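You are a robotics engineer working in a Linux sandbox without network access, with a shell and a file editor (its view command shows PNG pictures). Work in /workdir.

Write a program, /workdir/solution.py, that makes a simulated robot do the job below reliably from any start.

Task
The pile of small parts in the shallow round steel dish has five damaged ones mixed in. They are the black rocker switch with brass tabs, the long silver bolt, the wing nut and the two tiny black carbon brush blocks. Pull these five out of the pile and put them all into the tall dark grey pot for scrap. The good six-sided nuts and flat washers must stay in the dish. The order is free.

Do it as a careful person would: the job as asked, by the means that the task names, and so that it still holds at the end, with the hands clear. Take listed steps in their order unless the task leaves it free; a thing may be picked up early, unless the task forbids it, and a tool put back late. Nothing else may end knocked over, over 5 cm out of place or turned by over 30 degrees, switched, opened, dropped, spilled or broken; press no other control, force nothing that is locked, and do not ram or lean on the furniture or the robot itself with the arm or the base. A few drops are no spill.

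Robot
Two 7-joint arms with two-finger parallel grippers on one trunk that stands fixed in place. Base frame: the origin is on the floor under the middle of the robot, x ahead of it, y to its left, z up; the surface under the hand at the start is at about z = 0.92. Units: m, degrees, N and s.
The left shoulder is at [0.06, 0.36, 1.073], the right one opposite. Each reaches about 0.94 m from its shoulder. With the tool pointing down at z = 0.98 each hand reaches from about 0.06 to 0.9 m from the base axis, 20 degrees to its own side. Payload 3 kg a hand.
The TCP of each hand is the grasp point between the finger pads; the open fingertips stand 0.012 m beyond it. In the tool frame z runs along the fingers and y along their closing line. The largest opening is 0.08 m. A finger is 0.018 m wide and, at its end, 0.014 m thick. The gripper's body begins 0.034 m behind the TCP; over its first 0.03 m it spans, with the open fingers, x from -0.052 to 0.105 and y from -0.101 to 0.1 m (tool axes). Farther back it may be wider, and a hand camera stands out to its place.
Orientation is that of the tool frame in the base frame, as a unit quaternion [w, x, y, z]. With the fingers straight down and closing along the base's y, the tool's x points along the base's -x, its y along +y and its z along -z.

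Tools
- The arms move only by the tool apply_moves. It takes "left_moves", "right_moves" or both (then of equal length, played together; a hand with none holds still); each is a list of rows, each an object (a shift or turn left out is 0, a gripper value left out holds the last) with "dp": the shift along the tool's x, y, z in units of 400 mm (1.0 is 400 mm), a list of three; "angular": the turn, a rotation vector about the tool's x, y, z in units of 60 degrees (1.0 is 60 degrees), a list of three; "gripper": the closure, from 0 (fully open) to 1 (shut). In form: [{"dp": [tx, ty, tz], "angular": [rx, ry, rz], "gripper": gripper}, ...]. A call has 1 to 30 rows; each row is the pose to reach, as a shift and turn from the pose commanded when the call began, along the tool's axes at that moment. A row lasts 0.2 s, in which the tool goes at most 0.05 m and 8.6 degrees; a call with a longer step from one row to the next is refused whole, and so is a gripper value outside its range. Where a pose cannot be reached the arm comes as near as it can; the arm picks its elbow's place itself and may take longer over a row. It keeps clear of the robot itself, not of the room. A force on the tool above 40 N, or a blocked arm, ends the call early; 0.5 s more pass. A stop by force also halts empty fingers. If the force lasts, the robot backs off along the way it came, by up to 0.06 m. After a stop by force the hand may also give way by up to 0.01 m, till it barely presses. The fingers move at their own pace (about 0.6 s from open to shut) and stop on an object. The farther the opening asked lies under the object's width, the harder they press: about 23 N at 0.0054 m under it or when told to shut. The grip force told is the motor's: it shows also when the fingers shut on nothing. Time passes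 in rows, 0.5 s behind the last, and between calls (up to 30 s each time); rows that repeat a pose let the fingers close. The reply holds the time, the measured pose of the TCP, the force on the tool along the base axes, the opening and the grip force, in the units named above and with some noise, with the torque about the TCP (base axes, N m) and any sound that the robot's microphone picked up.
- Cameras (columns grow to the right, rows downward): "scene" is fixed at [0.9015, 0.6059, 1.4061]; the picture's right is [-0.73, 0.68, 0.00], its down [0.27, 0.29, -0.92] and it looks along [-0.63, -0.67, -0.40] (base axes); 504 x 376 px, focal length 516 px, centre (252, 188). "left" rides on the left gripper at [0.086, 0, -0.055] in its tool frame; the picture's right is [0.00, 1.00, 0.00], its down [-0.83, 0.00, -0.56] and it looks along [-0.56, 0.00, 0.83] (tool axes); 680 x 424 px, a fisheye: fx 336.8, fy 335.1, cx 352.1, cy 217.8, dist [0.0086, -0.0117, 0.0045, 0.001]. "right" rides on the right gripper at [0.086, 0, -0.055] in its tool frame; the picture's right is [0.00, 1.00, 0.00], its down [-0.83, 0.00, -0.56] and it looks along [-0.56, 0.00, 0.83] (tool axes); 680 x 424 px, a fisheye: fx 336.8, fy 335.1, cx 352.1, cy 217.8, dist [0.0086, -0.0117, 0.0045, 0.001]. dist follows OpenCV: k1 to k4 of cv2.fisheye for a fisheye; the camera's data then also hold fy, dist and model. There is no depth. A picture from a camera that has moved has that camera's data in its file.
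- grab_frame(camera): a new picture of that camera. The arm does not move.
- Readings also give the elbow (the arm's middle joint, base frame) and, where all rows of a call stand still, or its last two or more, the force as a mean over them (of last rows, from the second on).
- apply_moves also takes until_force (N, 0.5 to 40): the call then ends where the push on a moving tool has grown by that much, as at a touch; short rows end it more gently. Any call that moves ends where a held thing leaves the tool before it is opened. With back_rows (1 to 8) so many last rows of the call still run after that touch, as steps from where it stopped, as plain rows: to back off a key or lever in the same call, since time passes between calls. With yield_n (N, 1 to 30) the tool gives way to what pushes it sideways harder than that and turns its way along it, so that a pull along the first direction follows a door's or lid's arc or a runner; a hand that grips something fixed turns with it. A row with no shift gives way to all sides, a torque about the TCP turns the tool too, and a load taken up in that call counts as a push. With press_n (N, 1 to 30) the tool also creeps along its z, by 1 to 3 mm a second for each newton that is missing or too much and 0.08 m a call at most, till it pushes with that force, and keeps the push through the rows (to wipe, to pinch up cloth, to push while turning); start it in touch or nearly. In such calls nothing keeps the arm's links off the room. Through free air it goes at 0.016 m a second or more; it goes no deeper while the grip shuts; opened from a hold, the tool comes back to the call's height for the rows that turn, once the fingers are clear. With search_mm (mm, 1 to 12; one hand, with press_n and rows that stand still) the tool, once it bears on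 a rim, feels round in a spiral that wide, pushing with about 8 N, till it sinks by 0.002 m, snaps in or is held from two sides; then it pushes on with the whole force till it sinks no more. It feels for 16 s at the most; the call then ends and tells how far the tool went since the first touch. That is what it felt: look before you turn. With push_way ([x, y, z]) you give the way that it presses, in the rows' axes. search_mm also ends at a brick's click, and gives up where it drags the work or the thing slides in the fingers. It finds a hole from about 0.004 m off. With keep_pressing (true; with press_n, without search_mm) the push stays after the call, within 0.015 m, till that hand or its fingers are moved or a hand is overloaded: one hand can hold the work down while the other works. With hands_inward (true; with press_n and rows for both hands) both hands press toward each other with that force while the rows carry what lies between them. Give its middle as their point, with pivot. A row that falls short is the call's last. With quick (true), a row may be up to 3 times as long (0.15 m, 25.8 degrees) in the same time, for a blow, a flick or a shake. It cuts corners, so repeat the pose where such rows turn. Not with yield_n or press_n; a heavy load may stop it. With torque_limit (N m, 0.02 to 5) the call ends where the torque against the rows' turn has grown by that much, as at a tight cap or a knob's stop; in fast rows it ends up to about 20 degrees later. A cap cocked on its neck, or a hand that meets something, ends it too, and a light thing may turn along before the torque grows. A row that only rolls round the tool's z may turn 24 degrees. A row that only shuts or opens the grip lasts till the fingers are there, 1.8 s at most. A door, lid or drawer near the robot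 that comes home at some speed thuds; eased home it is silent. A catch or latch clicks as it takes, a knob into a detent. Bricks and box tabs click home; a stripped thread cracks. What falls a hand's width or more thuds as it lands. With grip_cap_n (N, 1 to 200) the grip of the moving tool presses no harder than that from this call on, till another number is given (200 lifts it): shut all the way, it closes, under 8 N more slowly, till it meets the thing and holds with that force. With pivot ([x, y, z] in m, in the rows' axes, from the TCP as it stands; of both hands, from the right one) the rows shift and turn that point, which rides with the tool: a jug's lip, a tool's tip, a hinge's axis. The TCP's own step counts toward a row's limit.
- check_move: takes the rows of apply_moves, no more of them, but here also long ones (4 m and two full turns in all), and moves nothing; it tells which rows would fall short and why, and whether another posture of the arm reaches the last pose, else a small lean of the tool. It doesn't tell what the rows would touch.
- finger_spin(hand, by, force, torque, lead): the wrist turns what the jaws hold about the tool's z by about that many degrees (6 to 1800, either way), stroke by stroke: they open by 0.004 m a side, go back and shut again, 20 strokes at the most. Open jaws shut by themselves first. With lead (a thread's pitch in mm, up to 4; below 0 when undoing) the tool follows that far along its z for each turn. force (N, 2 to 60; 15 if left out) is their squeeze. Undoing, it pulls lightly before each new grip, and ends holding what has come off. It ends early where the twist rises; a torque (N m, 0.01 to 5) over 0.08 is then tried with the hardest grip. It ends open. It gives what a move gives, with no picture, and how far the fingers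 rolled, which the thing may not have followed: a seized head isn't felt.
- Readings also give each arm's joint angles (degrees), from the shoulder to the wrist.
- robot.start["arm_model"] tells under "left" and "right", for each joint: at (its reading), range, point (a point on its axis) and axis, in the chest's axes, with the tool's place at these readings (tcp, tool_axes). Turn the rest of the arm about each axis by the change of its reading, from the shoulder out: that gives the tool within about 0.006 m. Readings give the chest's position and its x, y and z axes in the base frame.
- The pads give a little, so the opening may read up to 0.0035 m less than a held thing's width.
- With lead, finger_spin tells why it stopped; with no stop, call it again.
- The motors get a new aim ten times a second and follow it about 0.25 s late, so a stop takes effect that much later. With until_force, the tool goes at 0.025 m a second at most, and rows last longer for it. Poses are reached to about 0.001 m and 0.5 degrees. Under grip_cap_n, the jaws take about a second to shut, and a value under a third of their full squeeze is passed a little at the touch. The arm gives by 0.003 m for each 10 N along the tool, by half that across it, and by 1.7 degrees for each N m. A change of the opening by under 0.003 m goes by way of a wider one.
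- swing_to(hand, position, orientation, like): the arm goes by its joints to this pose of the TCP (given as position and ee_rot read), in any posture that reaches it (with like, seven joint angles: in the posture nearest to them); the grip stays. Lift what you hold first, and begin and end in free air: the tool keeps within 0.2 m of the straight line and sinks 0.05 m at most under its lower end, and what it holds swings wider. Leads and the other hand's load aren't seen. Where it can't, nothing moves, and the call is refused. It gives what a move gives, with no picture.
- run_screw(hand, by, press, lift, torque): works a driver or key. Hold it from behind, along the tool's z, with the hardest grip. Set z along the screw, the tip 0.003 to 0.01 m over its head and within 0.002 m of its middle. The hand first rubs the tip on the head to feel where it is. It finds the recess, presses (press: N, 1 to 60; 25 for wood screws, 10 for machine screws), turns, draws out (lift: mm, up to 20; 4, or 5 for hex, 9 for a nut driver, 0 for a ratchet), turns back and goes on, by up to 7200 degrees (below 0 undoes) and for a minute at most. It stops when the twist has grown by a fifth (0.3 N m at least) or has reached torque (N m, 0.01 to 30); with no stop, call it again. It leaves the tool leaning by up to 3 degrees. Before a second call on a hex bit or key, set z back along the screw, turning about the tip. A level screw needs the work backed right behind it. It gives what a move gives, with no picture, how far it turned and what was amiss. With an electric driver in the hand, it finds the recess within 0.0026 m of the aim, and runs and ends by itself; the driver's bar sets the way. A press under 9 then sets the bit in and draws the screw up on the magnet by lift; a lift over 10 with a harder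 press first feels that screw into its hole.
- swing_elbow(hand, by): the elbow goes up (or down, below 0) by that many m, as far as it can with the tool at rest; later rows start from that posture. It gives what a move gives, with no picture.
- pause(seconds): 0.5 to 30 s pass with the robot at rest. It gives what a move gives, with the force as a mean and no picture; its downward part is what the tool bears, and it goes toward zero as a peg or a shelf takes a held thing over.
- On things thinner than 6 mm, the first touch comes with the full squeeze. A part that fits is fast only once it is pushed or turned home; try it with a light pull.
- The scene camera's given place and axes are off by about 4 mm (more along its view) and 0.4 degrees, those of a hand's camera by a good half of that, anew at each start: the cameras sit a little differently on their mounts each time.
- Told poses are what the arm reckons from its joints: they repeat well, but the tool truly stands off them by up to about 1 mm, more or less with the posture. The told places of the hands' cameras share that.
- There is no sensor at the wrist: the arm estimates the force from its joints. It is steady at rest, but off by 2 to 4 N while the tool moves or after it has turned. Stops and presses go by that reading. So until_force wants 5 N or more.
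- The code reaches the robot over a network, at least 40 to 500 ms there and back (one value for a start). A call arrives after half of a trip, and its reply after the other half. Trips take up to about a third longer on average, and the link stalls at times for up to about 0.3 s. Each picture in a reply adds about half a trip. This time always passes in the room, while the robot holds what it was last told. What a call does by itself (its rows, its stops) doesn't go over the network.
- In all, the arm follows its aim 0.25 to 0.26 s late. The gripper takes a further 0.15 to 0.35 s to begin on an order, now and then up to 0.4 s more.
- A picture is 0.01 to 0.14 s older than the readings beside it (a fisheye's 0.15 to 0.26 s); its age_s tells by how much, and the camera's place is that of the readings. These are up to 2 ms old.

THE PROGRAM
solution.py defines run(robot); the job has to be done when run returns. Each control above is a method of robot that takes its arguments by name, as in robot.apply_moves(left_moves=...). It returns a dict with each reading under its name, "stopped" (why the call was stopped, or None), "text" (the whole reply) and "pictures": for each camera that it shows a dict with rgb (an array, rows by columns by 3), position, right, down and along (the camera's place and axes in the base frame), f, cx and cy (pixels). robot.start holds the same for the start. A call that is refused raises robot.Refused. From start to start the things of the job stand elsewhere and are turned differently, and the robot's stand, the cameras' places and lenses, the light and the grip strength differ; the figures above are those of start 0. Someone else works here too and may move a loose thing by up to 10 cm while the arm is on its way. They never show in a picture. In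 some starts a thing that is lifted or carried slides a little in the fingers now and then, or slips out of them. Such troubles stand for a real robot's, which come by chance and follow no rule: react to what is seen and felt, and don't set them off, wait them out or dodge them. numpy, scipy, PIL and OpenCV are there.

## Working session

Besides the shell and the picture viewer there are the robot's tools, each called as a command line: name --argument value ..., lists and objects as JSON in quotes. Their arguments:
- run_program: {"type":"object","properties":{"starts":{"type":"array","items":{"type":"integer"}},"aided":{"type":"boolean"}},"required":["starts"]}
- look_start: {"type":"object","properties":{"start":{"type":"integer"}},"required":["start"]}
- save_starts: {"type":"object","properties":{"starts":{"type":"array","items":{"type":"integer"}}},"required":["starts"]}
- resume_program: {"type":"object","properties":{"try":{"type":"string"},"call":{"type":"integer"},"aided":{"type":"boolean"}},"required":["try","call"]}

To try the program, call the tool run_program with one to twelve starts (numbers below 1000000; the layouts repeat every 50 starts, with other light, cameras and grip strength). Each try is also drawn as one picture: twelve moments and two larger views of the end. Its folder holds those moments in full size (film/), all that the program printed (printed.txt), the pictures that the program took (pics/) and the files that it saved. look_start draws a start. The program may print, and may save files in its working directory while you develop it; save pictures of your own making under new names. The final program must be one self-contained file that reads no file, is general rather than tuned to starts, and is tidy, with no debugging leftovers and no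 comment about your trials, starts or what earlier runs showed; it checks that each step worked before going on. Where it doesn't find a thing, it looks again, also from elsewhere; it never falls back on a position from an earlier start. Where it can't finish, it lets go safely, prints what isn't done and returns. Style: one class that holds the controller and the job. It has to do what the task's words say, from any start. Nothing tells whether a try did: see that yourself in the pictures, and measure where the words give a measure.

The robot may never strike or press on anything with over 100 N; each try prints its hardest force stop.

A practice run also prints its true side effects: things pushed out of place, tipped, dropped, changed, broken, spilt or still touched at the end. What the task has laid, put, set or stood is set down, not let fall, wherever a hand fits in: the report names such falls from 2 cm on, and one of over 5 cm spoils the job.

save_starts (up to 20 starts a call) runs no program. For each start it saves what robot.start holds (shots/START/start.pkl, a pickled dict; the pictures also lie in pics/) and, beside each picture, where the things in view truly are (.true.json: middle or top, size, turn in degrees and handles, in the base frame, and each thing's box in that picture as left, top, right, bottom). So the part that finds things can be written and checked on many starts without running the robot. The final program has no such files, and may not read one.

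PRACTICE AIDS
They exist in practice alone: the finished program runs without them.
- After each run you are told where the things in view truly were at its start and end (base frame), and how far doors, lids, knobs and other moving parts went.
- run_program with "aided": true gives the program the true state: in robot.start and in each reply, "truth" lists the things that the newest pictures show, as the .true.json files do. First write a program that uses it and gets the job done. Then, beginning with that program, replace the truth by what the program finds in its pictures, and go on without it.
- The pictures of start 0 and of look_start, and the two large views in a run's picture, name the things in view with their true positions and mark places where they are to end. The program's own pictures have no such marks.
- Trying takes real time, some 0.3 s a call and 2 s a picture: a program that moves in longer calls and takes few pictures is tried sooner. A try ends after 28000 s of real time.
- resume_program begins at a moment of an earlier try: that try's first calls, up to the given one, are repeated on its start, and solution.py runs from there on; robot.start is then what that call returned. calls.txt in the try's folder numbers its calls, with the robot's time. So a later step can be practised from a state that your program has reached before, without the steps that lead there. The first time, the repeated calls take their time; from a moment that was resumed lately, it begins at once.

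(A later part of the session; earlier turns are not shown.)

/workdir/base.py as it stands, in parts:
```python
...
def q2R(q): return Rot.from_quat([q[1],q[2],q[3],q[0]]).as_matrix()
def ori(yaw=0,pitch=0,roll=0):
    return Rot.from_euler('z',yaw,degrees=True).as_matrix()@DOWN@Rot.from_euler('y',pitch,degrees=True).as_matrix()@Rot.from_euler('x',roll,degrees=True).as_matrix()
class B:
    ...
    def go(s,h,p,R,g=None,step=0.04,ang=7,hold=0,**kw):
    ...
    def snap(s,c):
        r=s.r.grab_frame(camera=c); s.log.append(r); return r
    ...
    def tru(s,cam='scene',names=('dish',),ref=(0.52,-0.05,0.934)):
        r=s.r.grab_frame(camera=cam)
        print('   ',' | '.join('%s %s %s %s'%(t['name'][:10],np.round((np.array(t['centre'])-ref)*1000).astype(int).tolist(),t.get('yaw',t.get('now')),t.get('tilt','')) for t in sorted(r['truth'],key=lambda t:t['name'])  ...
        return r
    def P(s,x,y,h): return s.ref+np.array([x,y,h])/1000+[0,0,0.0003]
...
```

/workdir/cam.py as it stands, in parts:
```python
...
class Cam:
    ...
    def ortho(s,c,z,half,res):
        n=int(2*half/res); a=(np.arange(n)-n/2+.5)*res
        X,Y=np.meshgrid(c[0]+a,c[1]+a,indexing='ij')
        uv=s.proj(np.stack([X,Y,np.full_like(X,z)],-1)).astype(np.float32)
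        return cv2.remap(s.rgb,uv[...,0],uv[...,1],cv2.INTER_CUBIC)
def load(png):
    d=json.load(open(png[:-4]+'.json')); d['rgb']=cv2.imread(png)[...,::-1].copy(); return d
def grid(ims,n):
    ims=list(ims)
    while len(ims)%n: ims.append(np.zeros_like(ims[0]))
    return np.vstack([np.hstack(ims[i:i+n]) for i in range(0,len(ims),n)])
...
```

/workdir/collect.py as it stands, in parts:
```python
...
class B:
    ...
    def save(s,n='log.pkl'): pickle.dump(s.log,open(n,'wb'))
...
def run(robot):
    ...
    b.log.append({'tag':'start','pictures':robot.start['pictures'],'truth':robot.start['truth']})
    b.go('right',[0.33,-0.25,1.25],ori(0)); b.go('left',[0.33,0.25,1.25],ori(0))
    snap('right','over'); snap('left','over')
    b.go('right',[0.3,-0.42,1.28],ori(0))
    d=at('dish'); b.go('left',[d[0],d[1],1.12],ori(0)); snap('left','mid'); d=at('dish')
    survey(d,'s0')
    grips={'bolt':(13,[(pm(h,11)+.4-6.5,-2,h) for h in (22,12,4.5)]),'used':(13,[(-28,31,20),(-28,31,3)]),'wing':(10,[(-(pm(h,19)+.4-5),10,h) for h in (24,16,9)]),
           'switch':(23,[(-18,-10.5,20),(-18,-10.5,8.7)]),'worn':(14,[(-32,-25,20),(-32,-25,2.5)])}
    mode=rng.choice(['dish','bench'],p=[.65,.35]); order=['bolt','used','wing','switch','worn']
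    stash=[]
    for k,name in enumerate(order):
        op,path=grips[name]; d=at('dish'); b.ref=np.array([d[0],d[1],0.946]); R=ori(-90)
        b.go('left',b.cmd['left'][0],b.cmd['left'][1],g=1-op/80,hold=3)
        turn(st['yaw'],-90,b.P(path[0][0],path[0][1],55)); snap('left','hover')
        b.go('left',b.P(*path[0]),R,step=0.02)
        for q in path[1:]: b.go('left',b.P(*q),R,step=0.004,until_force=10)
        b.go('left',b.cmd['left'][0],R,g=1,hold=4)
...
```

run_program --starts '[13,14,15,16,17,18]' --aided true

```text
start 13: the program ran to its end; ended at 193 s after 134 calls; force stops 0; side effects: none; picture: runs/012_start13/film.png
truly, at the start (base frame, m): spare switch middle [0.502, -0.08, 0.941], turned 90.0 degrees; steel quench pot middle [0.377, 0.088, 0.968], turned -12.0 degrees; bolt middle [0.569, -0.048, 0.943], turned 88.0 degrees; worn carbon brush middle [0.486, -0.077, 0.941], turned 91.0 degrees; used carbon brush middle [0.492, -0.017, 0.942], turned 90.0 degrees; wing nut middle [0.472, -0.05, 0.944], turned 90.0 degrees; spare switch rocker middle [0.512, -0.081, 0.941], turned to -10.0 degrees (shut -10.0, open 10.0); nut middle [0.538, -0.095, 0.938], turned 90.0 degrees; nut middle [0.519, -0.062, 0.938], turned 90.0 degrees; washer middle [0.55, -0.064, 0.935], turned 90.0 degrees; nut middle [0.519, -0.038, 0.938], turned 90.0 degrees; steel parts dish middle [0.52, -0.05, 0.941], turned 90.0 degrees; washer middle [0.55, -0.036, 0.935], turned 90.0 degrees; pin spanner middle [0.731, 0.093, 0.924], turned 96.0 degrees; washer middle [0.532, -0.006, 0.935], turned 90.0 degrees; grinder plug middle [0.81, 0.259, 0.933], turned 110.0 degrees
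truly, at the end (base frame, m): spare switch middle [0.503, -0.081, 0.941], turned 100.0 degrees; steel quench pot middle [0.377, 0.088, 0.968], turned -12.0 degrees; bolt middle [0.531, -0.049, 0.944], turned -6.0 degrees; worn carbon brush middle [0.488, -0.077, 0.941], turned 95.0 degrees; used carbon brush middle [0.556, -0.013, 0.937], turned 39.0 degrees; wing nut middle [0.506, -0.008, 0.941], turned 91.0 degrees; washer middle [0.532, -0.006, 0.935], turned 90.0 degrees; nut middle [0.518, -0.033, 0.938], turned 90.0 degrees; steel parts dish middle [0.52, -0.05, 0.941], turned 90.0 degrees; washer middle [0.544, -0.038, 0.935], turned 89.0 degrees; nut middle [0.521, -0.067, 0.938], turned 91.0 degrees; spare switch rocker middle [0.514, -0.08, 0.941], turned to -10.0 degrees (shut -10.0, open 10.0); washer middle [0.546, -0.063, 0.935], turned 90.0 degrees; nut middle [0.538, -0.095, 0.938], turned 90.0 degrees; pin spanner middle [0.731, 0.093, 0.924], turned 96.0 degrees
truly, parts that move: spare switch rocker turns from -10 (shut) to 10 (open) degrees: -10 at the start, -10 to -10 on the way, -10 at the end; top right small parts cabinet drawer slides from 0 (shut) to 125 (open) mm: 0 at the start, 0 to 0 on the way, 0 at the end; brush box flap turns from 0 (shut) to 130 (open) degrees: -0 at the start, -0 to -0 on the way, -0 at the end
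dish

start 14: the program ran to its end; ended at 180 s after 132 calls; force stops 0; side effects: none; picture: runs/012_start14/film.png
truly, at the start (base frame, m): spare switch middle [0.452, -0.13, 0.941], turned 90.0 degrees; steel quench pot middle [0.572, 0.164, 0.968], turned 148.0 degrees; bolt middle [0.519, -0.098, 0.943], turned 88.0 degrees; worn carbon brush middle [0.436, -0.127, 0.941], turned 91.0 degrees; used carbon brush middle [0.442, -0.067, 0.942], turned 90.0 degrees; wing nut middle [0.422, -0.1, 0.944], turned 90.0 degrees; pin spanner middle [0.681, 0.043, 0.924], turned 96.0 degrees; washer middle [0.482, -0.056, 0.935], turned 90.0 degrees; nut middle [0.488, -0.145, 0.938], turned 90.0 degrees; spare switch rocker middle [0.462, -0.131, 0.941], turned to -10.0 degrees (shut -10.0, open 10.0); grinder plug middle [0.76, 0.209, 0.933], turned 110.0 degrees; washer middle [0.5, -0.086, 0.935], turned 90.0 degrees; nut middle [0.469, -0.112, 0.938], turned 90.0 degrees; washer middle [0.5, -0.114, 0.935], turned 90.0 degrees; nut middle [0.469, -0.088, 0.938], turned 90.0 degrees; steel parts dish middle [0.47, -0.1, 0.941], turned 90.0 degrees
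truly, at the end (base frame, m): spare switch middle [0.459, -0.143, 0.941], turned 154.0 degrees; steel quench pot middle [0.572, 0.164, 0.968], turned 148.0 degrees; bolt middle [0.485, -0.069, 0.943], turned 114.0 degrees; worn carbon brush middle [0.429, -0.131, 0.937], turned 138.0 degrees; used carbon brush middle [0.476, -0.097, 0.941], turned 103.0 degrees; wing nut middle [0.49, -0.127, 0.941], turned 96.0 degrees; pin spanner middle [0.681, 0.043, 0.924], turned 96.0 degrees; grinder plug middle [0.76, 0.209, 0.933], turned 110.0 degrees; combination pliers handle middle [0.747, 0.316, 0.929], turned to 0.0 degrees (shut 0.0, open 32.0); washer middle [0.482, -0.056, 0.935], turned 90.0 degrees; combination pliers middle [0.732, 0.343, 0.929], turned -2.0 degrees; washer middle [0.495, -0.091, 0.935], turned 102.0 degrees; nut middle [0.469, -0.087, 0.938], turned 90.0 degrees; steel parts dish middle [0.47, -0.1, 0.941], turned 90.0 degrees; washer middle [0.511, -0.12, 0.935], turned 78.0 degrees; nut middle [0.471, -0.112, 0.938], turned 93.0 degrees
truly, parts that move: spare switch rocker turns from -10 (shut) to 10 (open) degrees: -10 at the start, -10 to -9.9 on the way, -10 at the end; brush box flap turns from 0 (shut) to 130 (open) degrees: -0 at the start, -0 to -0 on the way, -0 at the end; combination pliers handle turns from 0 (shut) to 32 (open) degrees: 0 at the start, 0 to 0 on the way, 0 at the end
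dish

start 15: the program ran to its end; ended at 194 s after 132 calls; force stops 0; side effects: none; picture: runs/012_start15/film.png
truly, at the start (base frame, m): spare switch middle [0.452, -0.08, 0.941], turned 90.0 degrees; steel quench pot middle [0.374, 0.146, 0.968], turned 44.0 degrees; bolt middle [0.519, -0.048, 0.943], turned 88.0 degrees; worn carbon brush middle [0.436, -0.076, 0.941], turned 91.0 degrees; used carbon brush middle [0.442, -0.017, 0.942], turned 90.0 degrees; wing nut middle [0.422, -0.05, 0.944], turned 90.0 degrees; nut middle [0.488, -0.095, 0.938], turned 90.0 degrees; spare switch rocker middle [0.463, -0.08, 0.941], turned to -10.0 degrees (shut -10.0, open 10.0); washer middle [0.5, -0.064, 0.935], turned 90.0 degrees; nut middle [0.469, -0.062, 0.938], turned 90.0 degrees; steel parts dish middle [0.47, -0.05, 0.941], turned 90.0 degrees; washer middle [0.5, -0.036, 0.935], turned 90.0 degrees; nut middle [0.469, -0.038, 0.938], turned 90.0 degrees; flat screwdriver middle [0.709, -0.183, 0.93], turned -70.0 degrees; dusting brush middle [0.61, -0.41, 0.928], turned 98.0 degrees; washer middle [0.482, -0.006, 0.935], turned 90.0 degrees
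truly, at the end (base frame, m): spare switch middle [0.451, -0.08, 0.941], turned 90.0 degrees; steel quench pot middle [0.374, 0.146, 0.968], turned 44.0 degrees; bolt middle [0.518, -0.049, 0.943], turned 86.0 degrees; worn carbon brush middle [0.464, -0.046, 0.944], turned 112.0 degrees; used carbon brush middle [0.433, -0.027, 0.937], turned 91.0 degrees; wing nut middle [0.479, -0.025, 0.944], turned 61.0 degrees; washer middle [0.483, -0.005, 0.935], turned 89.0 degrees; nut middle [0.466, -0.042, 0.938], turned 88.0 degrees; washer middle [0.497, -0.037, 0.935], turned 89.0 degrees; steel parts dish middle [0.47, -0.05, 0.941], turned 89.0 degrees; nut middle [0.469, -0.062, 0.938], turned 89.0 degrees; washer middle [0.496, -0.063, 0.935], turned 86.0 degrees; nut middle [0.487, -0.095, 0.938], turned 89.0 degrees; pin spanner middle [0.681, 0.093, 0.924], turned 96.0 degrees; bottom right small parts cabinet drawer middle [0.35, -0.644, 0.948], slid to 0.0 (shut 0.0, open 0.125); grinder plug middle [0.76, 0.259, 0.933], turned 110.0 degrees
truly, parts that move: spare switch rocker turns from -10 (shut) to 10 (open) degrees: -10 at the start, -10 to -10 on the way, -10 at the end; brush box flap turns from 0 (shut) to 130 (open) degrees: -0 at the start, -0 to -0 on the way, -0 at the end; bottom right small parts cabinet drawer slides from 0 (shut) to 125 (open) mm: 0 at the start, 0 to 0 on the way, 0 at the end
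dish

start 16: the program ran to its end; ended at 180 s after 132 calls; force stops 0; side effects: none; picture: runs/012_start16/film.png
truly, at the start (base frame, m): spare switch middle [0.452, -0.08, 0.941], turned 90.0 degrees; steel quench pot middle [0.532, 0.159, 0.968], turned 115.0 degrees; bolt middle [0.519, -0.048, 0.943], turned 88.0 degrees; worn carbon brush middle [0.436, -0.076, 0.941], turned 91.0 degrees; used carbon brush middle [0.442, -0.017, 0.942], turned 90.0 degrees; wing nut middle [0.422, -0.05, 0.944], turned 90.0 degrees; grinder plug middle [0.76, 0.259, 0.933], turned 110.0 degrees; combination pliers handle middle [0.747, 0.366, 0.929], turned to 0.0 degrees (shut 0.0, open 32.0); combination pliers middle [0.732, 0.394, 0.929], turned -2.0 degrees; pin spanner middle [0.681, 0.093, 0.924], turned 96.0 degrees; insulating tape middle [0.75, 0.47, 0.929], turned 90.0 degrees; diagonal pliers middle [0.876, 0.254, 0.929], turned 81.0 degrees; nut middle [0.488, -0.095, 0.938], turned 90.0 degrees; spare switch rocker middle [0.463, -0.08, 0.941], turned to -10.0 degrees (shut -10.0, open 10.0); nut middle [0.469, -0.062, 0.938], turned 90.0 degrees; washer middle [0.5, -0.064, 0.935], turned 90.0 degrees
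truly, at the end (base frame, m): spare switch middle [0.455, -0.081, 0.941], turned 89.0 degrees; steel quench pot middle [0.532, 0.159, 0.968], turned 115.0 degrees; bolt middle [0.509, -0.028, 0.943], turned 113.0 degrees; worn carbon brush middle [0.439, -0.077, 0.942], turned 96.0 degrees; used carbon brush middle [0.479, -0.008, 0.941], turned 62.0 degrees; wing nut middle [0.516, -0.068, 0.946], turned 102.0 degrees; washer middle [0.478, -0.006, 0.935], turned 89.0 degrees; pin spanner middle [0.681, 0.093, 0.924], turned 96.0 degrees; washer middle [0.49, -0.036, 0.935], turned 88.0 degrees; nut middle [0.469, -0.038, 0.938], turned 91.0 degrees; steel parts dish middle [0.47, -0.05, 0.941], turned 90.0 degrees; washer middle [0.497, -0.062, 0.935], turned 89.0 degrees; nut middle [0.475, -0.061, 0.938], turned 96.0 degrees; spare switch rocker middle [0.465, -0.081, 0.941], turned to -10.0 degrees (shut -10.0, open 10.0); grinder plug middle [0.76, 0.259, 0.933], turned 110.0 degrees; nut middle [0.488, -0.095, 0.938], turned 90.0 degrees
truly, parts that move: combination pliers handle turns from 0 (shut) to 32 (open) degrees: 0 at the start, 0 to 0 on the way, 0 at the end; spare switch rocker turns from -10 (shut) to 10 (open) degrees: -10 at the start, -10 to -10 on the way, -10 at the end; top right small parts cabinet drawer slides from 0 (shut) to 125 (open) mm: 0 at the start, 0 to 0 on the way, 0 at the end; brush box flap turns from 0 (shut) to 130 (open) degrees: -0 at the start, -0 to -0 on the way, -0 at the end
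dish

start 17: the program ran to its end; ended at 187 s after 131 calls; force stops 0; side effects: none; picture: runs/012_start17/film.png
truly, at the start (base frame, m): spare switch middle [0.452, -0.13, 0.941], turned 90.0 degrees; steel quench pot middle [0.462, 0.201, 0.968], turned 20.0 degrees; bolt middle [0.519, -0.098, 0.943], turned 88.0 degrees; worn carbon brush middle [0.436, -0.126, 0.941], turned 91.0 degrees; used carbon brush middle [0.442, -0.067, 0.942], turned 90.0 degrees; wing nut middle [0.422, -0.1, 0.944], turned 90.0 degrees; dusting brush middle [0.61, -0.46, 0.928], turned 98.0 degrees; nut middle [0.488, -0.145, 0.938], turned 90.0 degrees; spare switch rocker middle [0.463, -0.13, 0.941], turned to -10.0 degrees (shut -10.0, open 10.0); flat screwdriver middle [0.709, -0.233, 0.93], turned -70.0 degrees; pin spanner middle [0.681, 0.043, 0.924], turned 96.0 degrees; washer middle [0.5, -0.114, 0.935], turned 90.0 degrees; grinder plug middle [0.76, 0.209, 0.933], turned 110.0 degrees; nut middle [0.469, -0.112, 0.938], turned 90.0 degrees; steel parts dish middle [0.47, -0.1, 0.941], turned 90.0 degrees; washer middle [0.5, -0.086, 0.935], turned 90.0 degrees
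truly, at the end (base frame, m): spare switch middle [0.451, -0.128, 0.941], turned 104.0 degrees; steel quench pot middle [0.462, 0.201, 0.968], turned 20.0 degrees; bolt middle [0.478, -0.126, 0.942], turned 80.0 degrees; worn carbon brush middle [0.433, -0.125, 0.937], turned 112.0 degrees; used carbon brush middle [0.498, -0.074, 0.938], turned -57.0 degrees; wing nut middle [0.443, -0.096, 0.942], turned 150.0 degrees; washer middle [0.482, -0.056, 0.935], turned 90.0 degrees; pin spanner middle [0.681, 0.043, 0.924], turned 96.0 degrees; nut middle [0.468, -0.088, 0.938], turned 90.0 degrees; washer middle [0.489, -0.086, 0.935], turned 87.0 degrees; grinder plug middle [0.76, 0.209, 0.933], turned 110.0 degrees; steel parts dish middle [0.47, -0.1, 0.941], turned 90.0 degrees; nut middle [0.466, -0.108, 0.938], turned 92.0 degrees; combination pliers handle middle [0.747, 0.316, 0.929], turned to 0.0 degrees (shut 0.0, open 32.0); washer middle [0.499, -0.112, 0.935], turned 88.0 degrees; combination pliers middle [0.732, 0.344, 0.929], turned -2.0 degrees
truly, parts that move: spare switch rocker turns from -10 (shut) to 10 (open) degrees: -10 at the start, -10 to -10 on the way, -10 at the end; brush box flap turns from 0 (shut) to 130 (open) degrees: -0 at the start, -0 to -0 on the way, -0 at the end; combination pliers handle turns from 0 (shut) to 32 (open) degrees: 0 at the start, 0 to 0 on the way, 0 at the end
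dish

start 18: the program ran to its end; ended at 164 s after 132 calls; force stops 0; side effects: none; picture: runs/012_start18/film.png
truly, at the start (base frame, m): spare switch middle [0.452, -0.08, 0.941], turned 90.0 degrees; steel quench pot middle [0.621, 0.252, 0.968], turned 178.0 degrees; bolt middle [0.519, -0.048, 0.943], turned 88.0 degrees; worn carbon brush middle [0.436, -0.076, 0.941], turned 91.0 degrees; used carbon brush middle [0.442, -0.017, 0.942], turned 90.0 degrees; wing nut middle [0.422, -0.05, 0.944], turned 90.0 degrees; nut middle [0.488, -0.095, 0.938], turned 90.0 degrees; spare switch rocker middle [0.463, -0.08, 0.941], turned to -10.0 degrees (shut -10.0, open 10.0); nut middle [0.469, -0.062, 0.938], turned 90.0 degrees; washer middle [0.5, -0.064, 0.935], turned 90.0 degrees; steel parts dish middle [0.47, -0.05, 0.941], turned 90.0 degrees; nut middle [0.469, -0.038, 0.938], turned 90.0 degrees; washer middle [0.5, -0.036, 0.935], turned 90.0 degrees; dusting brush middle [0.61, -0.41, 0.928], turned 98.0 degrees; washer middle [0.482, -0.006, 0.935], turned 90.0 degrees; flat screwdriver middle [0.709, -0.183, 0.93], turned -70.0 degrees
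truly, at the end (base frame, m): spare switch middle [0.453, -0.083, 0.941], turned 85.0 degrees; steel quench pot middle [0.621, 0.252, 0.968], turned 178.0 degrees; bolt middle [0.482, -0.023, 0.944], turned 141.0 degrees; worn carbon brush middle [0.43, -0.079, 0.941], turned 66.0 degrees; used carbon brush middle [0.499, -0.013, 0.942], turned 48.0 degrees; wing nut middle [0.469, -0.095, 0.944], turned 49.0 degrees; grinder plug middle [0.76, 0.259, 0.933], turned 110.0 degrees; combination pliers handle middle [0.747, 0.366, 0.929], turned to 0.0 degrees (shut 0.0, open 32.0); pin spanner middle [0.681, 0.093, 0.924], turned 96.0 degrees; combination pliers middle [0.732, 0.394, 0.929], turned -2.0 degrees; diagonal pliers middle [0.876, 0.254, 0.929], turned 81.0 degrees; insulating tape middle [0.75, 0.47, 0.929], turned 90.0 degrees; diagonal pliers handle middle [0.906, 0.264, 0.929], turned to 0.0 degrees (shut 0.0, open 32.0); washer middle [0.483, -0.005, 0.935], turned 89.0 degrees; washer middle [0.497, -0.036, 0.935], turned 89.0 degrees; nut middle [0.469, -0.038, 0.938], turned 90.0 degrees
truly, parts that move: spare switch rocker turns from -10 (shut) to 10 (open) degrees: -10 at the start, -10 to -10 on the way, -10 at the end; brush box flap turns from 0 (shut) to 130 (open) degrees: -0 at the start, -0 to -0 on the way, -0 at the end; combination pliers handle turns from 0 (shut) to 32 (open) degrees: 0 at the start, 0 to 0 on the way, 0 at the end; diagonal pliers handle turns from 0 (shut) to 32 (open) degrees: 0 at the start, 0 to 0 on the way, 0 at the end
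dish
```

```bash
cd /workdir; sed "s/p=\[.65,.35\]/p=[0,1]/" collect.py > solution.py; cat > /tmp/a.py <<'E'
import sys; sys.path.insert(0,'/workdir')
from cam import *
for s in (13,14,15,16,17,18):
    L=pickle.load(open(f'runs/012_start{s}/log.pkl','rb'))
    print(s,[r['state']['left_opening'] for r in L if r['tag']=='held'])
L=pickle.load(open('runs/012_start14/log.pkl','rb'))
ims=[]
for r in L:
    if r['tag']=='s4':
        c=Cam(list(r['pictures'].values())[0])
        d=[t for t in r['truth'] if 'dish' in t['name']][0]['centre']
        ims.append(c.ortho(d,0.94,0.08,0.00033))
save('v/a.png',grid(ims,3))
E
python3 /tmp/a.py
```

```text
13 [0.0083, 0.0051, 0.0023, 0.0, 0.0]
14 [0.0084, 0.0051, 0.0024, 0.0171, 0.0]
15 [0.0, 0.0049, 0.0021, 0.0, 0.0036]
16 [0.0084, 0.0053, 0.0023, 0.0, 0.0]
17 [0.0083, 0.005, 0.002, 0.0, 0.0]
18 [0.0083, 0.0048, 0.0022, 0.0, 0.0038]
```

View /workdir/v/a.png

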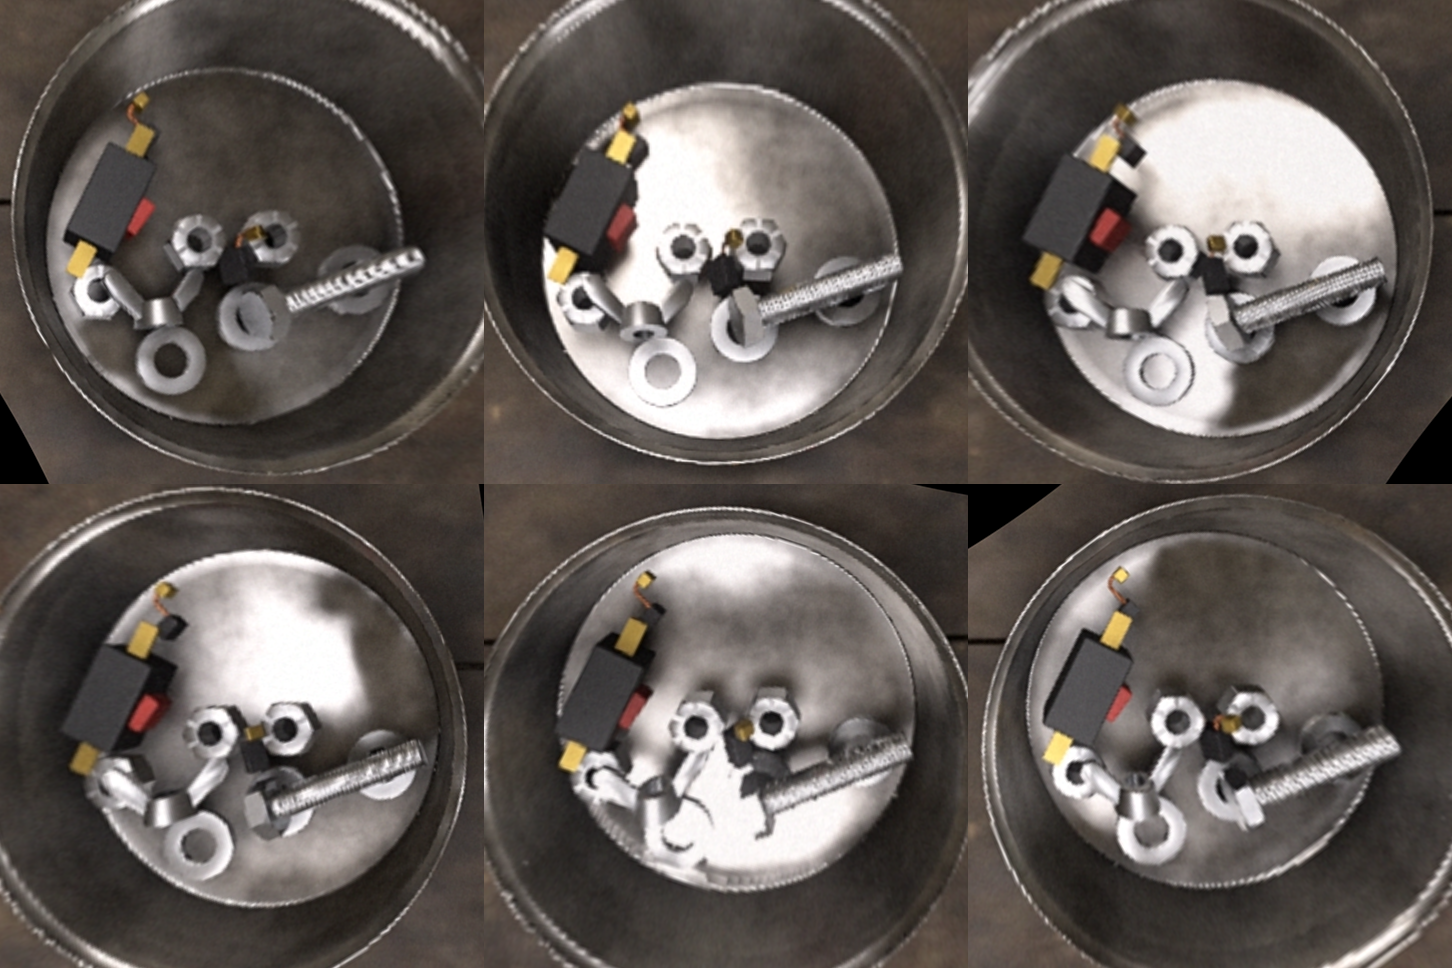

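run_program --starts '[19,21,22]' --aided true

```text
start 19: the program ran to its end; ended at 180 s after 106 calls; force stops 0; side effects: none; picture: runs/013_start19/film.png
truly, at the start (base frame, m): spare switch middle [0.502, -0.08, 0.941], turned 90.0 degrees; steel quench pot middle [0.407, 0.265, 0.968], turned 71.0 degrees; bolt middle [0.569, -0.048, 0.943], turned 88.0 degrees; worn carbon brush middle [0.486, -0.076, 0.941], turned 91.0 degrees; used carbon brush middle [0.492, -0.017, 0.942], turned 90.0 degrees; wing nut middle [0.472, -0.05, 0.944], turned 90.0 degrees; spare switch rocker middle [0.513, -0.08, 0.941], turned to -10.0 degrees (shut -10.0, open 10.0); nut middle [0.538, -0.095, 0.938], turned 90.0 degrees; nut middle [0.519, -0.062, 0.938], turned 90.0 degrees; washer middle [0.55, -0.064, 0.935], turned 90.0 degrees; steel parts dish middle [0.52, -0.05, 0.941], turned 90.0 degrees; nut middle [0.519, -0.038, 0.938], turned 90.0 degrees; washer middle [0.55, -0.036, 0.935], turned 90.0 degrees; washer middle [0.532, -0.006, 0.935], turned 90.0 degrees; dusting brush middle [0.66, -0.41, 0.928], turned 98.0 degrees; flat screwdriver middle [0.759, -0.183, 0.93], turned -70.0 degrees
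truly, at the end (base frame, m): spare switch middle [0.504, -0.08, 0.941], turned 93.0 degrees; steel quench pot middle [0.407, 0.265, 0.968], turned 71.0 degrees; bolt middle [0.473, 0.139, 0.929], turned 66.0 degrees; worn carbon brush middle [0.49, -0.072, 0.939], turned 82.0 degrees; used carbon brush middle [0.483, 0.034, 0.928], turned 154.0 degrees; wing nut middle [0.48, 0.081, 0.931], turned 24.0 degrees; washer middle [0.533, -0.006, 0.935], turned 90.0 degrees; nut middle [0.52, -0.038, 0.938], turned 90.0 degrees; washer middle [0.545, -0.036, 0.935], turned 89.0 degrees; steel parts dish middle [0.52, -0.05, 0.941], turned 90.0 degrees; nut middle [0.52, -0.062, 0.938], turned 91.0 degrees; washer middle [0.547, -0.061, 0.935], turned 89.0 degrees; spare switch rocker middle [0.515, -0.08, 0.941], turned to -10.0 degrees (shut -10.0, open 10.0); pin spanner middle [0.731, 0.093, 0.924], turned 96.0 degrees; nut middle [0.538, -0.095, 0.938], turned 90.0 degrees; grinder plug middle [0.81, 0.259, 0.933], turned 110.0 degrees
truly, parts that move: spare switch rocker turns from -10 (shut) to 10 (open) degrees: -10 at the start, -10 to -10 on the way, -10 at the end; top right small parts cabinet drawer slides from 0 (shut) to 125 (open) mm: 0 at the start, 0 to 0 on the way, 0 at the end; brush box flap turns from 0 (shut) to 130 (open) degrees: -0 at the start, -0 to -0 on the way, -0 at the end
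bench

start 21: the program ran to its end; ended at 140 s after 106 calls; force stops 0; side effects: none; picture: runs/013_start21/film.png
truly, at the start (base frame, m): spare switch middle [0.452, -0.13, 0.941], turned 90.0 degrees; steel quench pot middle [0.297, 0.072, 0.968], turned -67.0 degrees; bolt middle [0.519, -0.098, 0.943], turned 88.0 degrees; worn carbon brush middle [0.436, -0.127, 0.941], turned 91.0 degrees; used carbon brush middle [0.442, -0.067, 0.942], turned 90.0 degrees; wing nut middle [0.422, -0.1, 0.944], turned 90.0 degrees; dusting brush middle [0.61, -0.46, 0.928], turned 98.0 degrees; flat screwdriver middle [0.708, -0.233, 0.93], turned -70.0 degrees; nut middle [0.488, -0.145, 0.938], turned 90.0 degrees; washer middle [0.482, -0.056, 0.935], turned 90.0 degrees; steel flat bar middle [0.54, -0.56, 0.924], turned 90.0 degrees; nut middle [0.469, -0.088, 0.938], turned 90.0 degrees; spare switch rocker middle [0.462, -0.131, 0.941], turned to -10.0 degrees (shut -10.0, open 10.0); washer middle [0.5, -0.086, 0.935], turned 90.0 degrees; washer middle [0.5, -0.114, 0.935], turned 90.0 degrees; steel parts dish middle [0.47, -0.1, 0.941], turned 90.0 degrees
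truly, at the end (base frame, m): spare switch middle [0.447, -0.068, 0.943], turned 55.0 degrees; steel quench pot middle [0.297, 0.072, 0.968], turned -67.0 degrees; bolt middle [0.399, 0.028, 0.927], turned 83.0 degrees; worn carbon brush middle [0.27, 0.005, 0.925], turned -152.0 degrees; used carbon brush middle [0.403, -0.013, 0.928], turned 34.0 degrees; wing nut middle [0.398, -0.041, 0.926], turned 17.0 degrees; spare switch rocker middle [0.447, -0.068, 0.954], turned to -10.0 degrees (shut -10.0, open 10.0); washer middle [0.482, -0.056, 0.935], turned 90.0 degrees; nut middle [0.469, -0.088, 0.938], turned 90.0 degrees; steel parts dish middle [0.47, -0.1, 0.941], turned 90.0 degrees; washer middle [0.493, -0.086, 0.935], turned 89.0 degrees; nut middle [0.473, -0.112, 0.938], turned 96.0 degrees; washer middle [0.496, -0.112, 0.935], turned 88.0 degrees; nut middle [0.488, -0.145, 0.938], turned 90.0 degrees; top right small parts cabinet drawer middle [0.35, -0.694, 1.089], slid to 0.0 (shut 0.0, open 0.125); middle right small parts cabinet drawer middle [0.35, -0.694, 1.018], slid to 0.0 (shut 0.0, open 0.125)
truly, parts that move: spare switch rocker turns from -10 (shut) to 10 (open) degrees: -10 at the start, -10 to -10 on the way, -10 at the end; top right small parts cabinet drawer slides from 0 (shut) to 125 (open) mm: 0 at the start, 0 to 0 on the way, 0 at the end; middle right small parts cabinet drawer slides from 0 (shut) to 125 (open) mm: 0 at the start, 0 to 0 on the way, 0 at the end; bottom right small parts cabinet drawer slides from 0 (shut) to 125 (open) mm: 0 at the start, 0 to 0 on the way, 0 at the end; brush box flap turns from 0 (shut) to 130 (open) degrees: -0 at the start, -0 to -0 on the way, -0 at the end
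bench

start 22: the program ran to its end; ended at 148 s after 105 calls; force stops 0; side effects: none; picture: runs/013_start22/film.png
truly, at the start (base frame, m): spare switch middle [0.452, -0.08, 0.941], turned 90.0 degrees; steel quench pot middle [0.329, 0.131, 0.968], turned 127.0 degrees; bolt middle [0.519, -0.048, 0.943], turned 88.0 degrees; worn carbon brush middle [0.436, -0.077, 0.941], turned 91.0 degrees; used carbon brush middle [0.442, -0.017, 0.942], turned 90.0 degrees; wing nut middle [0.422, -0.05, 0.944], turned 90.0 degrees; dusting brush middle [0.61, -0.41, 0.928], turned 98.0 degrees; pin spanner middle [0.681, 0.093, 0.924], turned 96.0 degrees; grinder plug middle [0.76, 0.259, 0.933], turned 110.0 degrees; washer middle [0.482, -0.006, 0.935], turned 90.0 degrees; steel flat bar middle [0.54, -0.51, 0.924], turned 90.0 degrees; flat screwdriver middle [0.708, -0.183, 0.93], turned -70.0 degrees; combination pliers handle middle [0.747, 0.366, 0.929], turned to 0.0 degrees (shut 0.0, open 32.0); washer middle [0.5, -0.036, 0.935], turned 90.0 degrees; nut middle [0.469, -0.038, 0.938], turned 90.0 degrees; combination pliers middle [0.732, 0.393, 0.929], turned -2.0 degrees
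truly, at the end (base frame, m): spare switch middle [0.451, -0.081, 0.941], turned 89.0 degrees; steel quench pot middle [0.329, 0.131, 0.968], turned 127.0 degrees; bolt middle [0.436, 0.072, 0.925], turned 103.0 degrees; worn carbon brush middle [0.437, -0.077, 0.941], turned 88.0 degrees; used carbon brush middle [0.406, 0.019, 0.928], turned 114.0 degrees; wing nut middle [0.423, 0.068, 0.928], turned 72.0 degrees; washer middle [0.482, -0.006, 0.935], turned 89.0 degrees; nut middle [0.469, -0.038, 0.938], turned 89.0 degrees; steel parts dish middle [0.47, -0.05, 0.941], turned 89.0 degrees; washer middle [0.493, -0.037, 0.935], turned 88.0 degrees; nut middle [0.47, -0.062, 0.938], turned 90.0 degrees; spare switch rocker middle [0.462, -0.081, 0.941], turned to -10.0 degrees (shut -10.0, open 10.0); washer middle [0.496, -0.063, 0.935], turned 87.0 degrees; nut middle [0.487, -0.095, 0.938], turned 89.0 degrees; pin spanner middle [0.681, 0.093, 0.924], turned 96.0 degrees; steel flat bar middle [0.54, -0.51, 0.924], turned 90.0 degrees
truly, parts that move: combination pliers handle turns from 0 (shut) to 32 (open) degrees: 0 at the start, 0 to 0 on the way, 0 at the end; spare switch rocker turns from -10 (shut) to 10 (open) degrees: -10 at the start, -10 to -10 on the way, -10 at the end; top right small parts cabinet drawer slides from 0 (shut) to 125 (open) mm: 0 at the start, 0 to 0 on the way, 0 at the end; brush box flap turns from 0 (shut) to 130 (open) degrees: -0 at the start, -0 to -0 on the way, -0 at the end; bottom right small parts cabinet drawer slides from 0 (shut) to 125 (open) mm: 0 at the start, 0 to 0 on the way, 0 at the end
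bench
```

```bash
cd /workdir; cat > /tmp/a.py <<'E'
import sys; sys.path.insert(0,'/workdir')
from cam import *
for run,s in (('012',13),('012',15),('012',16),('013',19),('013',21),('013',22)):
    L=pickle.load(open(f'runs/{run}_start{s}/log.pkl','rb'))
    H=[r for r in L if r['tag'] in('hover','held')]
    d=[t for t in H[6]['truth'] if 'dish' in t['name']][0]['centre']
    print(s,'dish',d,'hover',((np.array(H[6]['state']['left_position'])-[d[0],d[1],.946])*1000).round(1),H[6]['state']['left_opening'],'held',((np.array(H[7]['state']['left_position'])-[d[0],d[1],.946])*1000).round(1),H[7]['state']['left_opening'],H[7]['state']['stopped'],[ (t['centre'],t['yaw']) for r in H[6:8] for t in r['truth'] if t['name']=='spare switch'])
E
python3 /tmp/a.py; ls runs/013_start22 runs/013_start22/film; sed -n 68,92p runs/013_start22/calls.txt
```

```text
13 dish [0.52, -0.05, 0.941] hover [-17.8 -10.4  55.4] 0.0225 held [-17.7  -9.8  55.3] 0.0 None [([0.502, -0.08, 0.941], 90.0), ([0.498, -0.08, 0.941], 105.0)]
15 dish [0.47, -0.05, 0.941] hover [-17.9 -10.4  55.3] 0.0231 held [-18.6 -10.6  55.5] 0.0 None [([0.451, -0.08, 0.941], 89.0), ([0.451, -0.08, 0.941], 89.0)]
16 dish [0.47, -0.05, 0.941] hover [-18.6 -10.2  54.2] 0.0226 held [-18.2 -10.6  54.6] 0.0 None [([0.454, -0.08, 0.941], 92.0), ([0.458, -0.081, 0.941], 90.0)]
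19 dish [0.52, -0.05, 0.941] hover [-19.  -10.4  55. ] 0.0227 held [-18.1  -9.9  55.9] 0.0 None [([0.503, -0.08, 0.941], 90.0), ([0.503, -0.08, 0.941], 90.0)]
21 dish [0.47, -0.1, 0.941] hover [-18.5 -11.1  56.3] 0.0231 held [-18.  -10.3  55.6] 0.0 None [([0.452, -0.13, 0.941], 90.0), ([0.446, -0.07, 0.944], 56.0)]
22 dish [0.47, -0.05, 0.941] hover [-18.7 -10.1  55.8] 0.0233 held [-18.5 -10.2  55.6] 0.0 None [([0.451, -0.08, 0.941], 89.0), ([0.451, -0.08, 0.941], 89.0)]
runs/013_start22:
calls.txt
film
film.png
log.pkl
pics
printed.txt
solution.py

runs/013_start22/film:
00_0s.png
01_10s.png
02_27s.png
03_38s.png
04_50s.png
05_61s.png
06_81s.png
07_92s.png
08_104s.png
09_117s.png
10_139s.png
11_148s.png
68 96.0 s apply_moves
69 98.3 s apply_moves
70 100.6 s apply_moves
71 100.8 s grab_frame
72 102.0 s apply_moves
73 103.5 s apply_moves
74 105.2 s apply_moves
75 106.9 s apply_moves
76 107.0 s grab_frame
77 108.2 s apply_moves
78 110.3 s apply_moves
79 112.4 s apply_moves
80 114.5 s apply_moves
81 116.5 s apply_moves
82 116.7 s grab_frame
83 117.9 s apply_moves
84 119.5 s apply_moves
85 121.2 s apply_moves
86 122.8 s apply_moves
87 123.0 s grab_frame
88 124.2 s apply_moves
89 126.5 s apply_moves
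90 128.8 s apply_moves
91 131.7 s apply_moves
92 131.8 s grab_frame
```

```bash
cd /workdir; cat base.py > solution.py; cat >> solution.py <<'E'
def run(robot):
    robot.start=robot.pause(seconds=0.5) if False else robot.start
    st=robot.pause(seconds=0.5)
    class X: pass
    b=B.__new__(B); b.r=robot; b.log=[]; b.loud=True; b.last=st; b.ref=np.array([0.47,-0.05,0.946]); b.cmd={h:(np.array(st[h+'_position']),q2R(st[h+'_ee_rot'])) for h in ('left','right')}
    R=ori(-90)
    def t(): b.tru('left',names=('switch','worn','nut'),ref=(0.47,-0.05,0.934)); b.snap('left')
    b.go('left',b.P(-18,-10.5,20),R,step=0.02); t()
    b.go('left',b.P(-18,-10.5,8.7),R,step=0.004,until_force=10); t()
    b.go('left',b.cmd['left'][0],R,g=1,hold=4); t()
    b.go('left',b.P(-18,-10.5,30),R,step=0.01); t()
    b.save()
E
```

```text
(no output)
```

resume_program --try "013_start22" --call 71 --aided true

```text
start 22: the program ran to its end; ended at 110 s after 13 calls; force stops 0; side effects: none; picture: runs/014_start22/film.png
truly, at the start (base frame, m): spare switch middle [0.452, -0.08, 0.941], turned 90.0 degrees; steel quench pot middle [0.329, 0.131, 0.968], turned 127.0 degrees; bolt middle [0.519, -0.048, 0.943], turned 88.0 degrees; worn carbon brush middle [0.436, -0.077, 0.941], turned 91.0 degrees; used carbon brush middle [0.442, -0.017, 0.942], turned 90.0 degrees; wing nut middle [0.422, -0.05, 0.944], turned 90.0 degrees; dusting brush middle [0.61, -0.41, 0.928], turned 98.0 degrees; pin spanner middle [0.681, 0.093, 0.924], turned 96.0 degrees; grinder plug middle [0.76, 0.259, 0.933], turned 110.0 degrees; washer middle [0.482, -0.006, 0.935], turned 90.0 degrees; steel flat bar middle [0.54, -0.51, 0.924], turned 90.0 degrees; flat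 screwdriver middle [0.708, -0.183, 0.93], turned -70.0 degrees; combination pliers handle middle [0.747, 0.366, 0.929], turned to 0.0 degrees (shut 0.0, open 32.0); washer middle [0.5, -0.036, 0.935], turned 90.0 degrees; nut middle [0.469, -0.038, 0.938], turned 90.0 degrees; combination pliers middle [0.732, 0.393, 0.929], turned -2.0 degrees
truly, at the end (base frame, m): spare switch middle [0.454, -0.08, 0.941], turned 89.0 degrees; steel quench pot middle [0.329, 0.131, 0.968], turned 127.0 degrees; bolt middle [0.436, 0.072, 0.925], turned 103.0 degrees; worn carbon brush middle [0.435, -0.076, 0.941], turned 89.0 degrees; used carbon brush middle [0.406, 0.019, 0.928], turned 114.0 degrees; wing nut middle [0.423, 0.068, 0.928], turned 72.0 degrees; spare switch rocker middle [0.465, -0.081, 0.941], turned to -10.0 degrees (shut -10.0, open 10.0); nut middle [0.472, -0.062, 0.938], turned 93.0 degrees; nut middle [0.469, -0.038, 0.938], turned 89.0 degrees; steel parts dish middle [0.47, -0.05, 0.941], turned 89.0 degrees; washer middle [0.496, -0.063, 0.935], turned 87.0 degrees; nut middle [0.487, -0.095, 0.938], turned 89.0 degrees; washer middle [0.493, -0.037, 0.935], turned 88.0 degrees; washer middle [0.482, -0.006, 0.935], turned 89.0 degrees; pin spanner middle [0.681, 0.093, 0.924], turned 96.0 degrees; brush box flap middle [0.75, -0.075, 0.936], turned to -0.0 degrees (shut 0.0, open 130.0)
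truly, parts that move: combination pliers handle turns from 0 (shut) to 32 (open) degrees: 0 at the start, 0 to 0 on the way, 0 at the end; spare switch rocker turns from -10 (shut) to 10 (open) degrees: -10 at the start, -10 to -10 on the way, -10 at the end; top right small parts cabinet drawer slides from 0 (shut) to 125 (open) mm: 0 at the start, 0 to 0 on the way, 0 at the end; middle right small parts cabinet drawer slides from 0 (shut) to 125 (open) mm: 0 at the start, 0 to 0 on the way, 0 at the end; top middle small parts cabinet drawer slides from 0 (shut) to 125 (open) mm: 0 at the start, 0 to 0 on the way, 0 at the end; bottom right small parts cabinet drawer slides from 0 (shut) to 125 (open) mm: 0 at the start, 0 to 0 on the way, 0 at the end; middle middle small parts cabinet drawer slides from 0 (shut) to 125 (open) mm: 0 at the start, 0 to 0 on the way, 0 at the end; brush box flap turns from 0 (shut) to 130 (open) degrees: -0 at the start, -0 to -0 on the way, -0 at the end
go [-18.7 -10.5  20. ] err [-0.7  0.  -0.3] None F [-1.9, -1.9, -0.4] op 0.0233 0.0 []
    nut [-1, -12, 4] 89.0 0 | nut [-1, 12, 4] 89.0 0 | nut [17, -45, 4] 89.0 0 | spare swit [-19, -30, 7] 89.0 0 | spare swit [-8, -31, 7] -10.0  | wing nut [-47, 118, -6] 72.0 86 | worn carbo [-35, -26, 7] 90.0 0
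go [-17.8 -10.6  15.3] err [ 0.2 -0.1  6.3] stopped in row 3 (left hand): the force on the tool changed by as much as was asked; the commanded pose now lies on the row's line, as far along as the tool got F [1.1, 0.4, 0.2] op 0.0233 0.0 []
    nut [-1, -12, 4] 89.0 0 | nut [-1, 12, 4] 89.0 0 | nut [17, -45, 4] 89.0 0 | spare swit [-19, -30, 7] 89.0 0 | spare swit [-8, -31, 7] -10.0  | wing nut [-47, 118, -6] 72.0 86 | worn carbo [-35, -26, 7] 90.0 1
go [-17.6 -10.5  16. ] err [0.2 0.1 0.7] None F [1.3, 0.4, 1.5] op 0.0 15.8 []
    nut [2, -12, 4] 93.0 0 | nut [-1, 12, 4] 89.0 0 | nut [17, -45, 4] 89.0 0 | spare swit [-16, -30, 7] 89.0 0 | spare swit [-5, -31, 7] -10.0  | wing nut [-47, 118, -6] 72.0 86 | worn carbo [-31, -26, 8] 89.0 30
go [-18.  -10.7  29.6] err [ 0.  -0.2 -0.7] None F [1.7, 0.7, -0.6] op 0.0 15.3 []
    nut [2, -12, 4] 93.0 0 | nut [-1, 12, 4] 89.0 0 | nut [17, -45, 4] 89.0 0 | spare swit [-16, -30, 7] 89.0 0 | spare swit [-5, -31, 7] -10.0  | wing nut [-47, 118, -6] 72.0 86 | worn carbo [-35, -26, 7] 89.0 1
```

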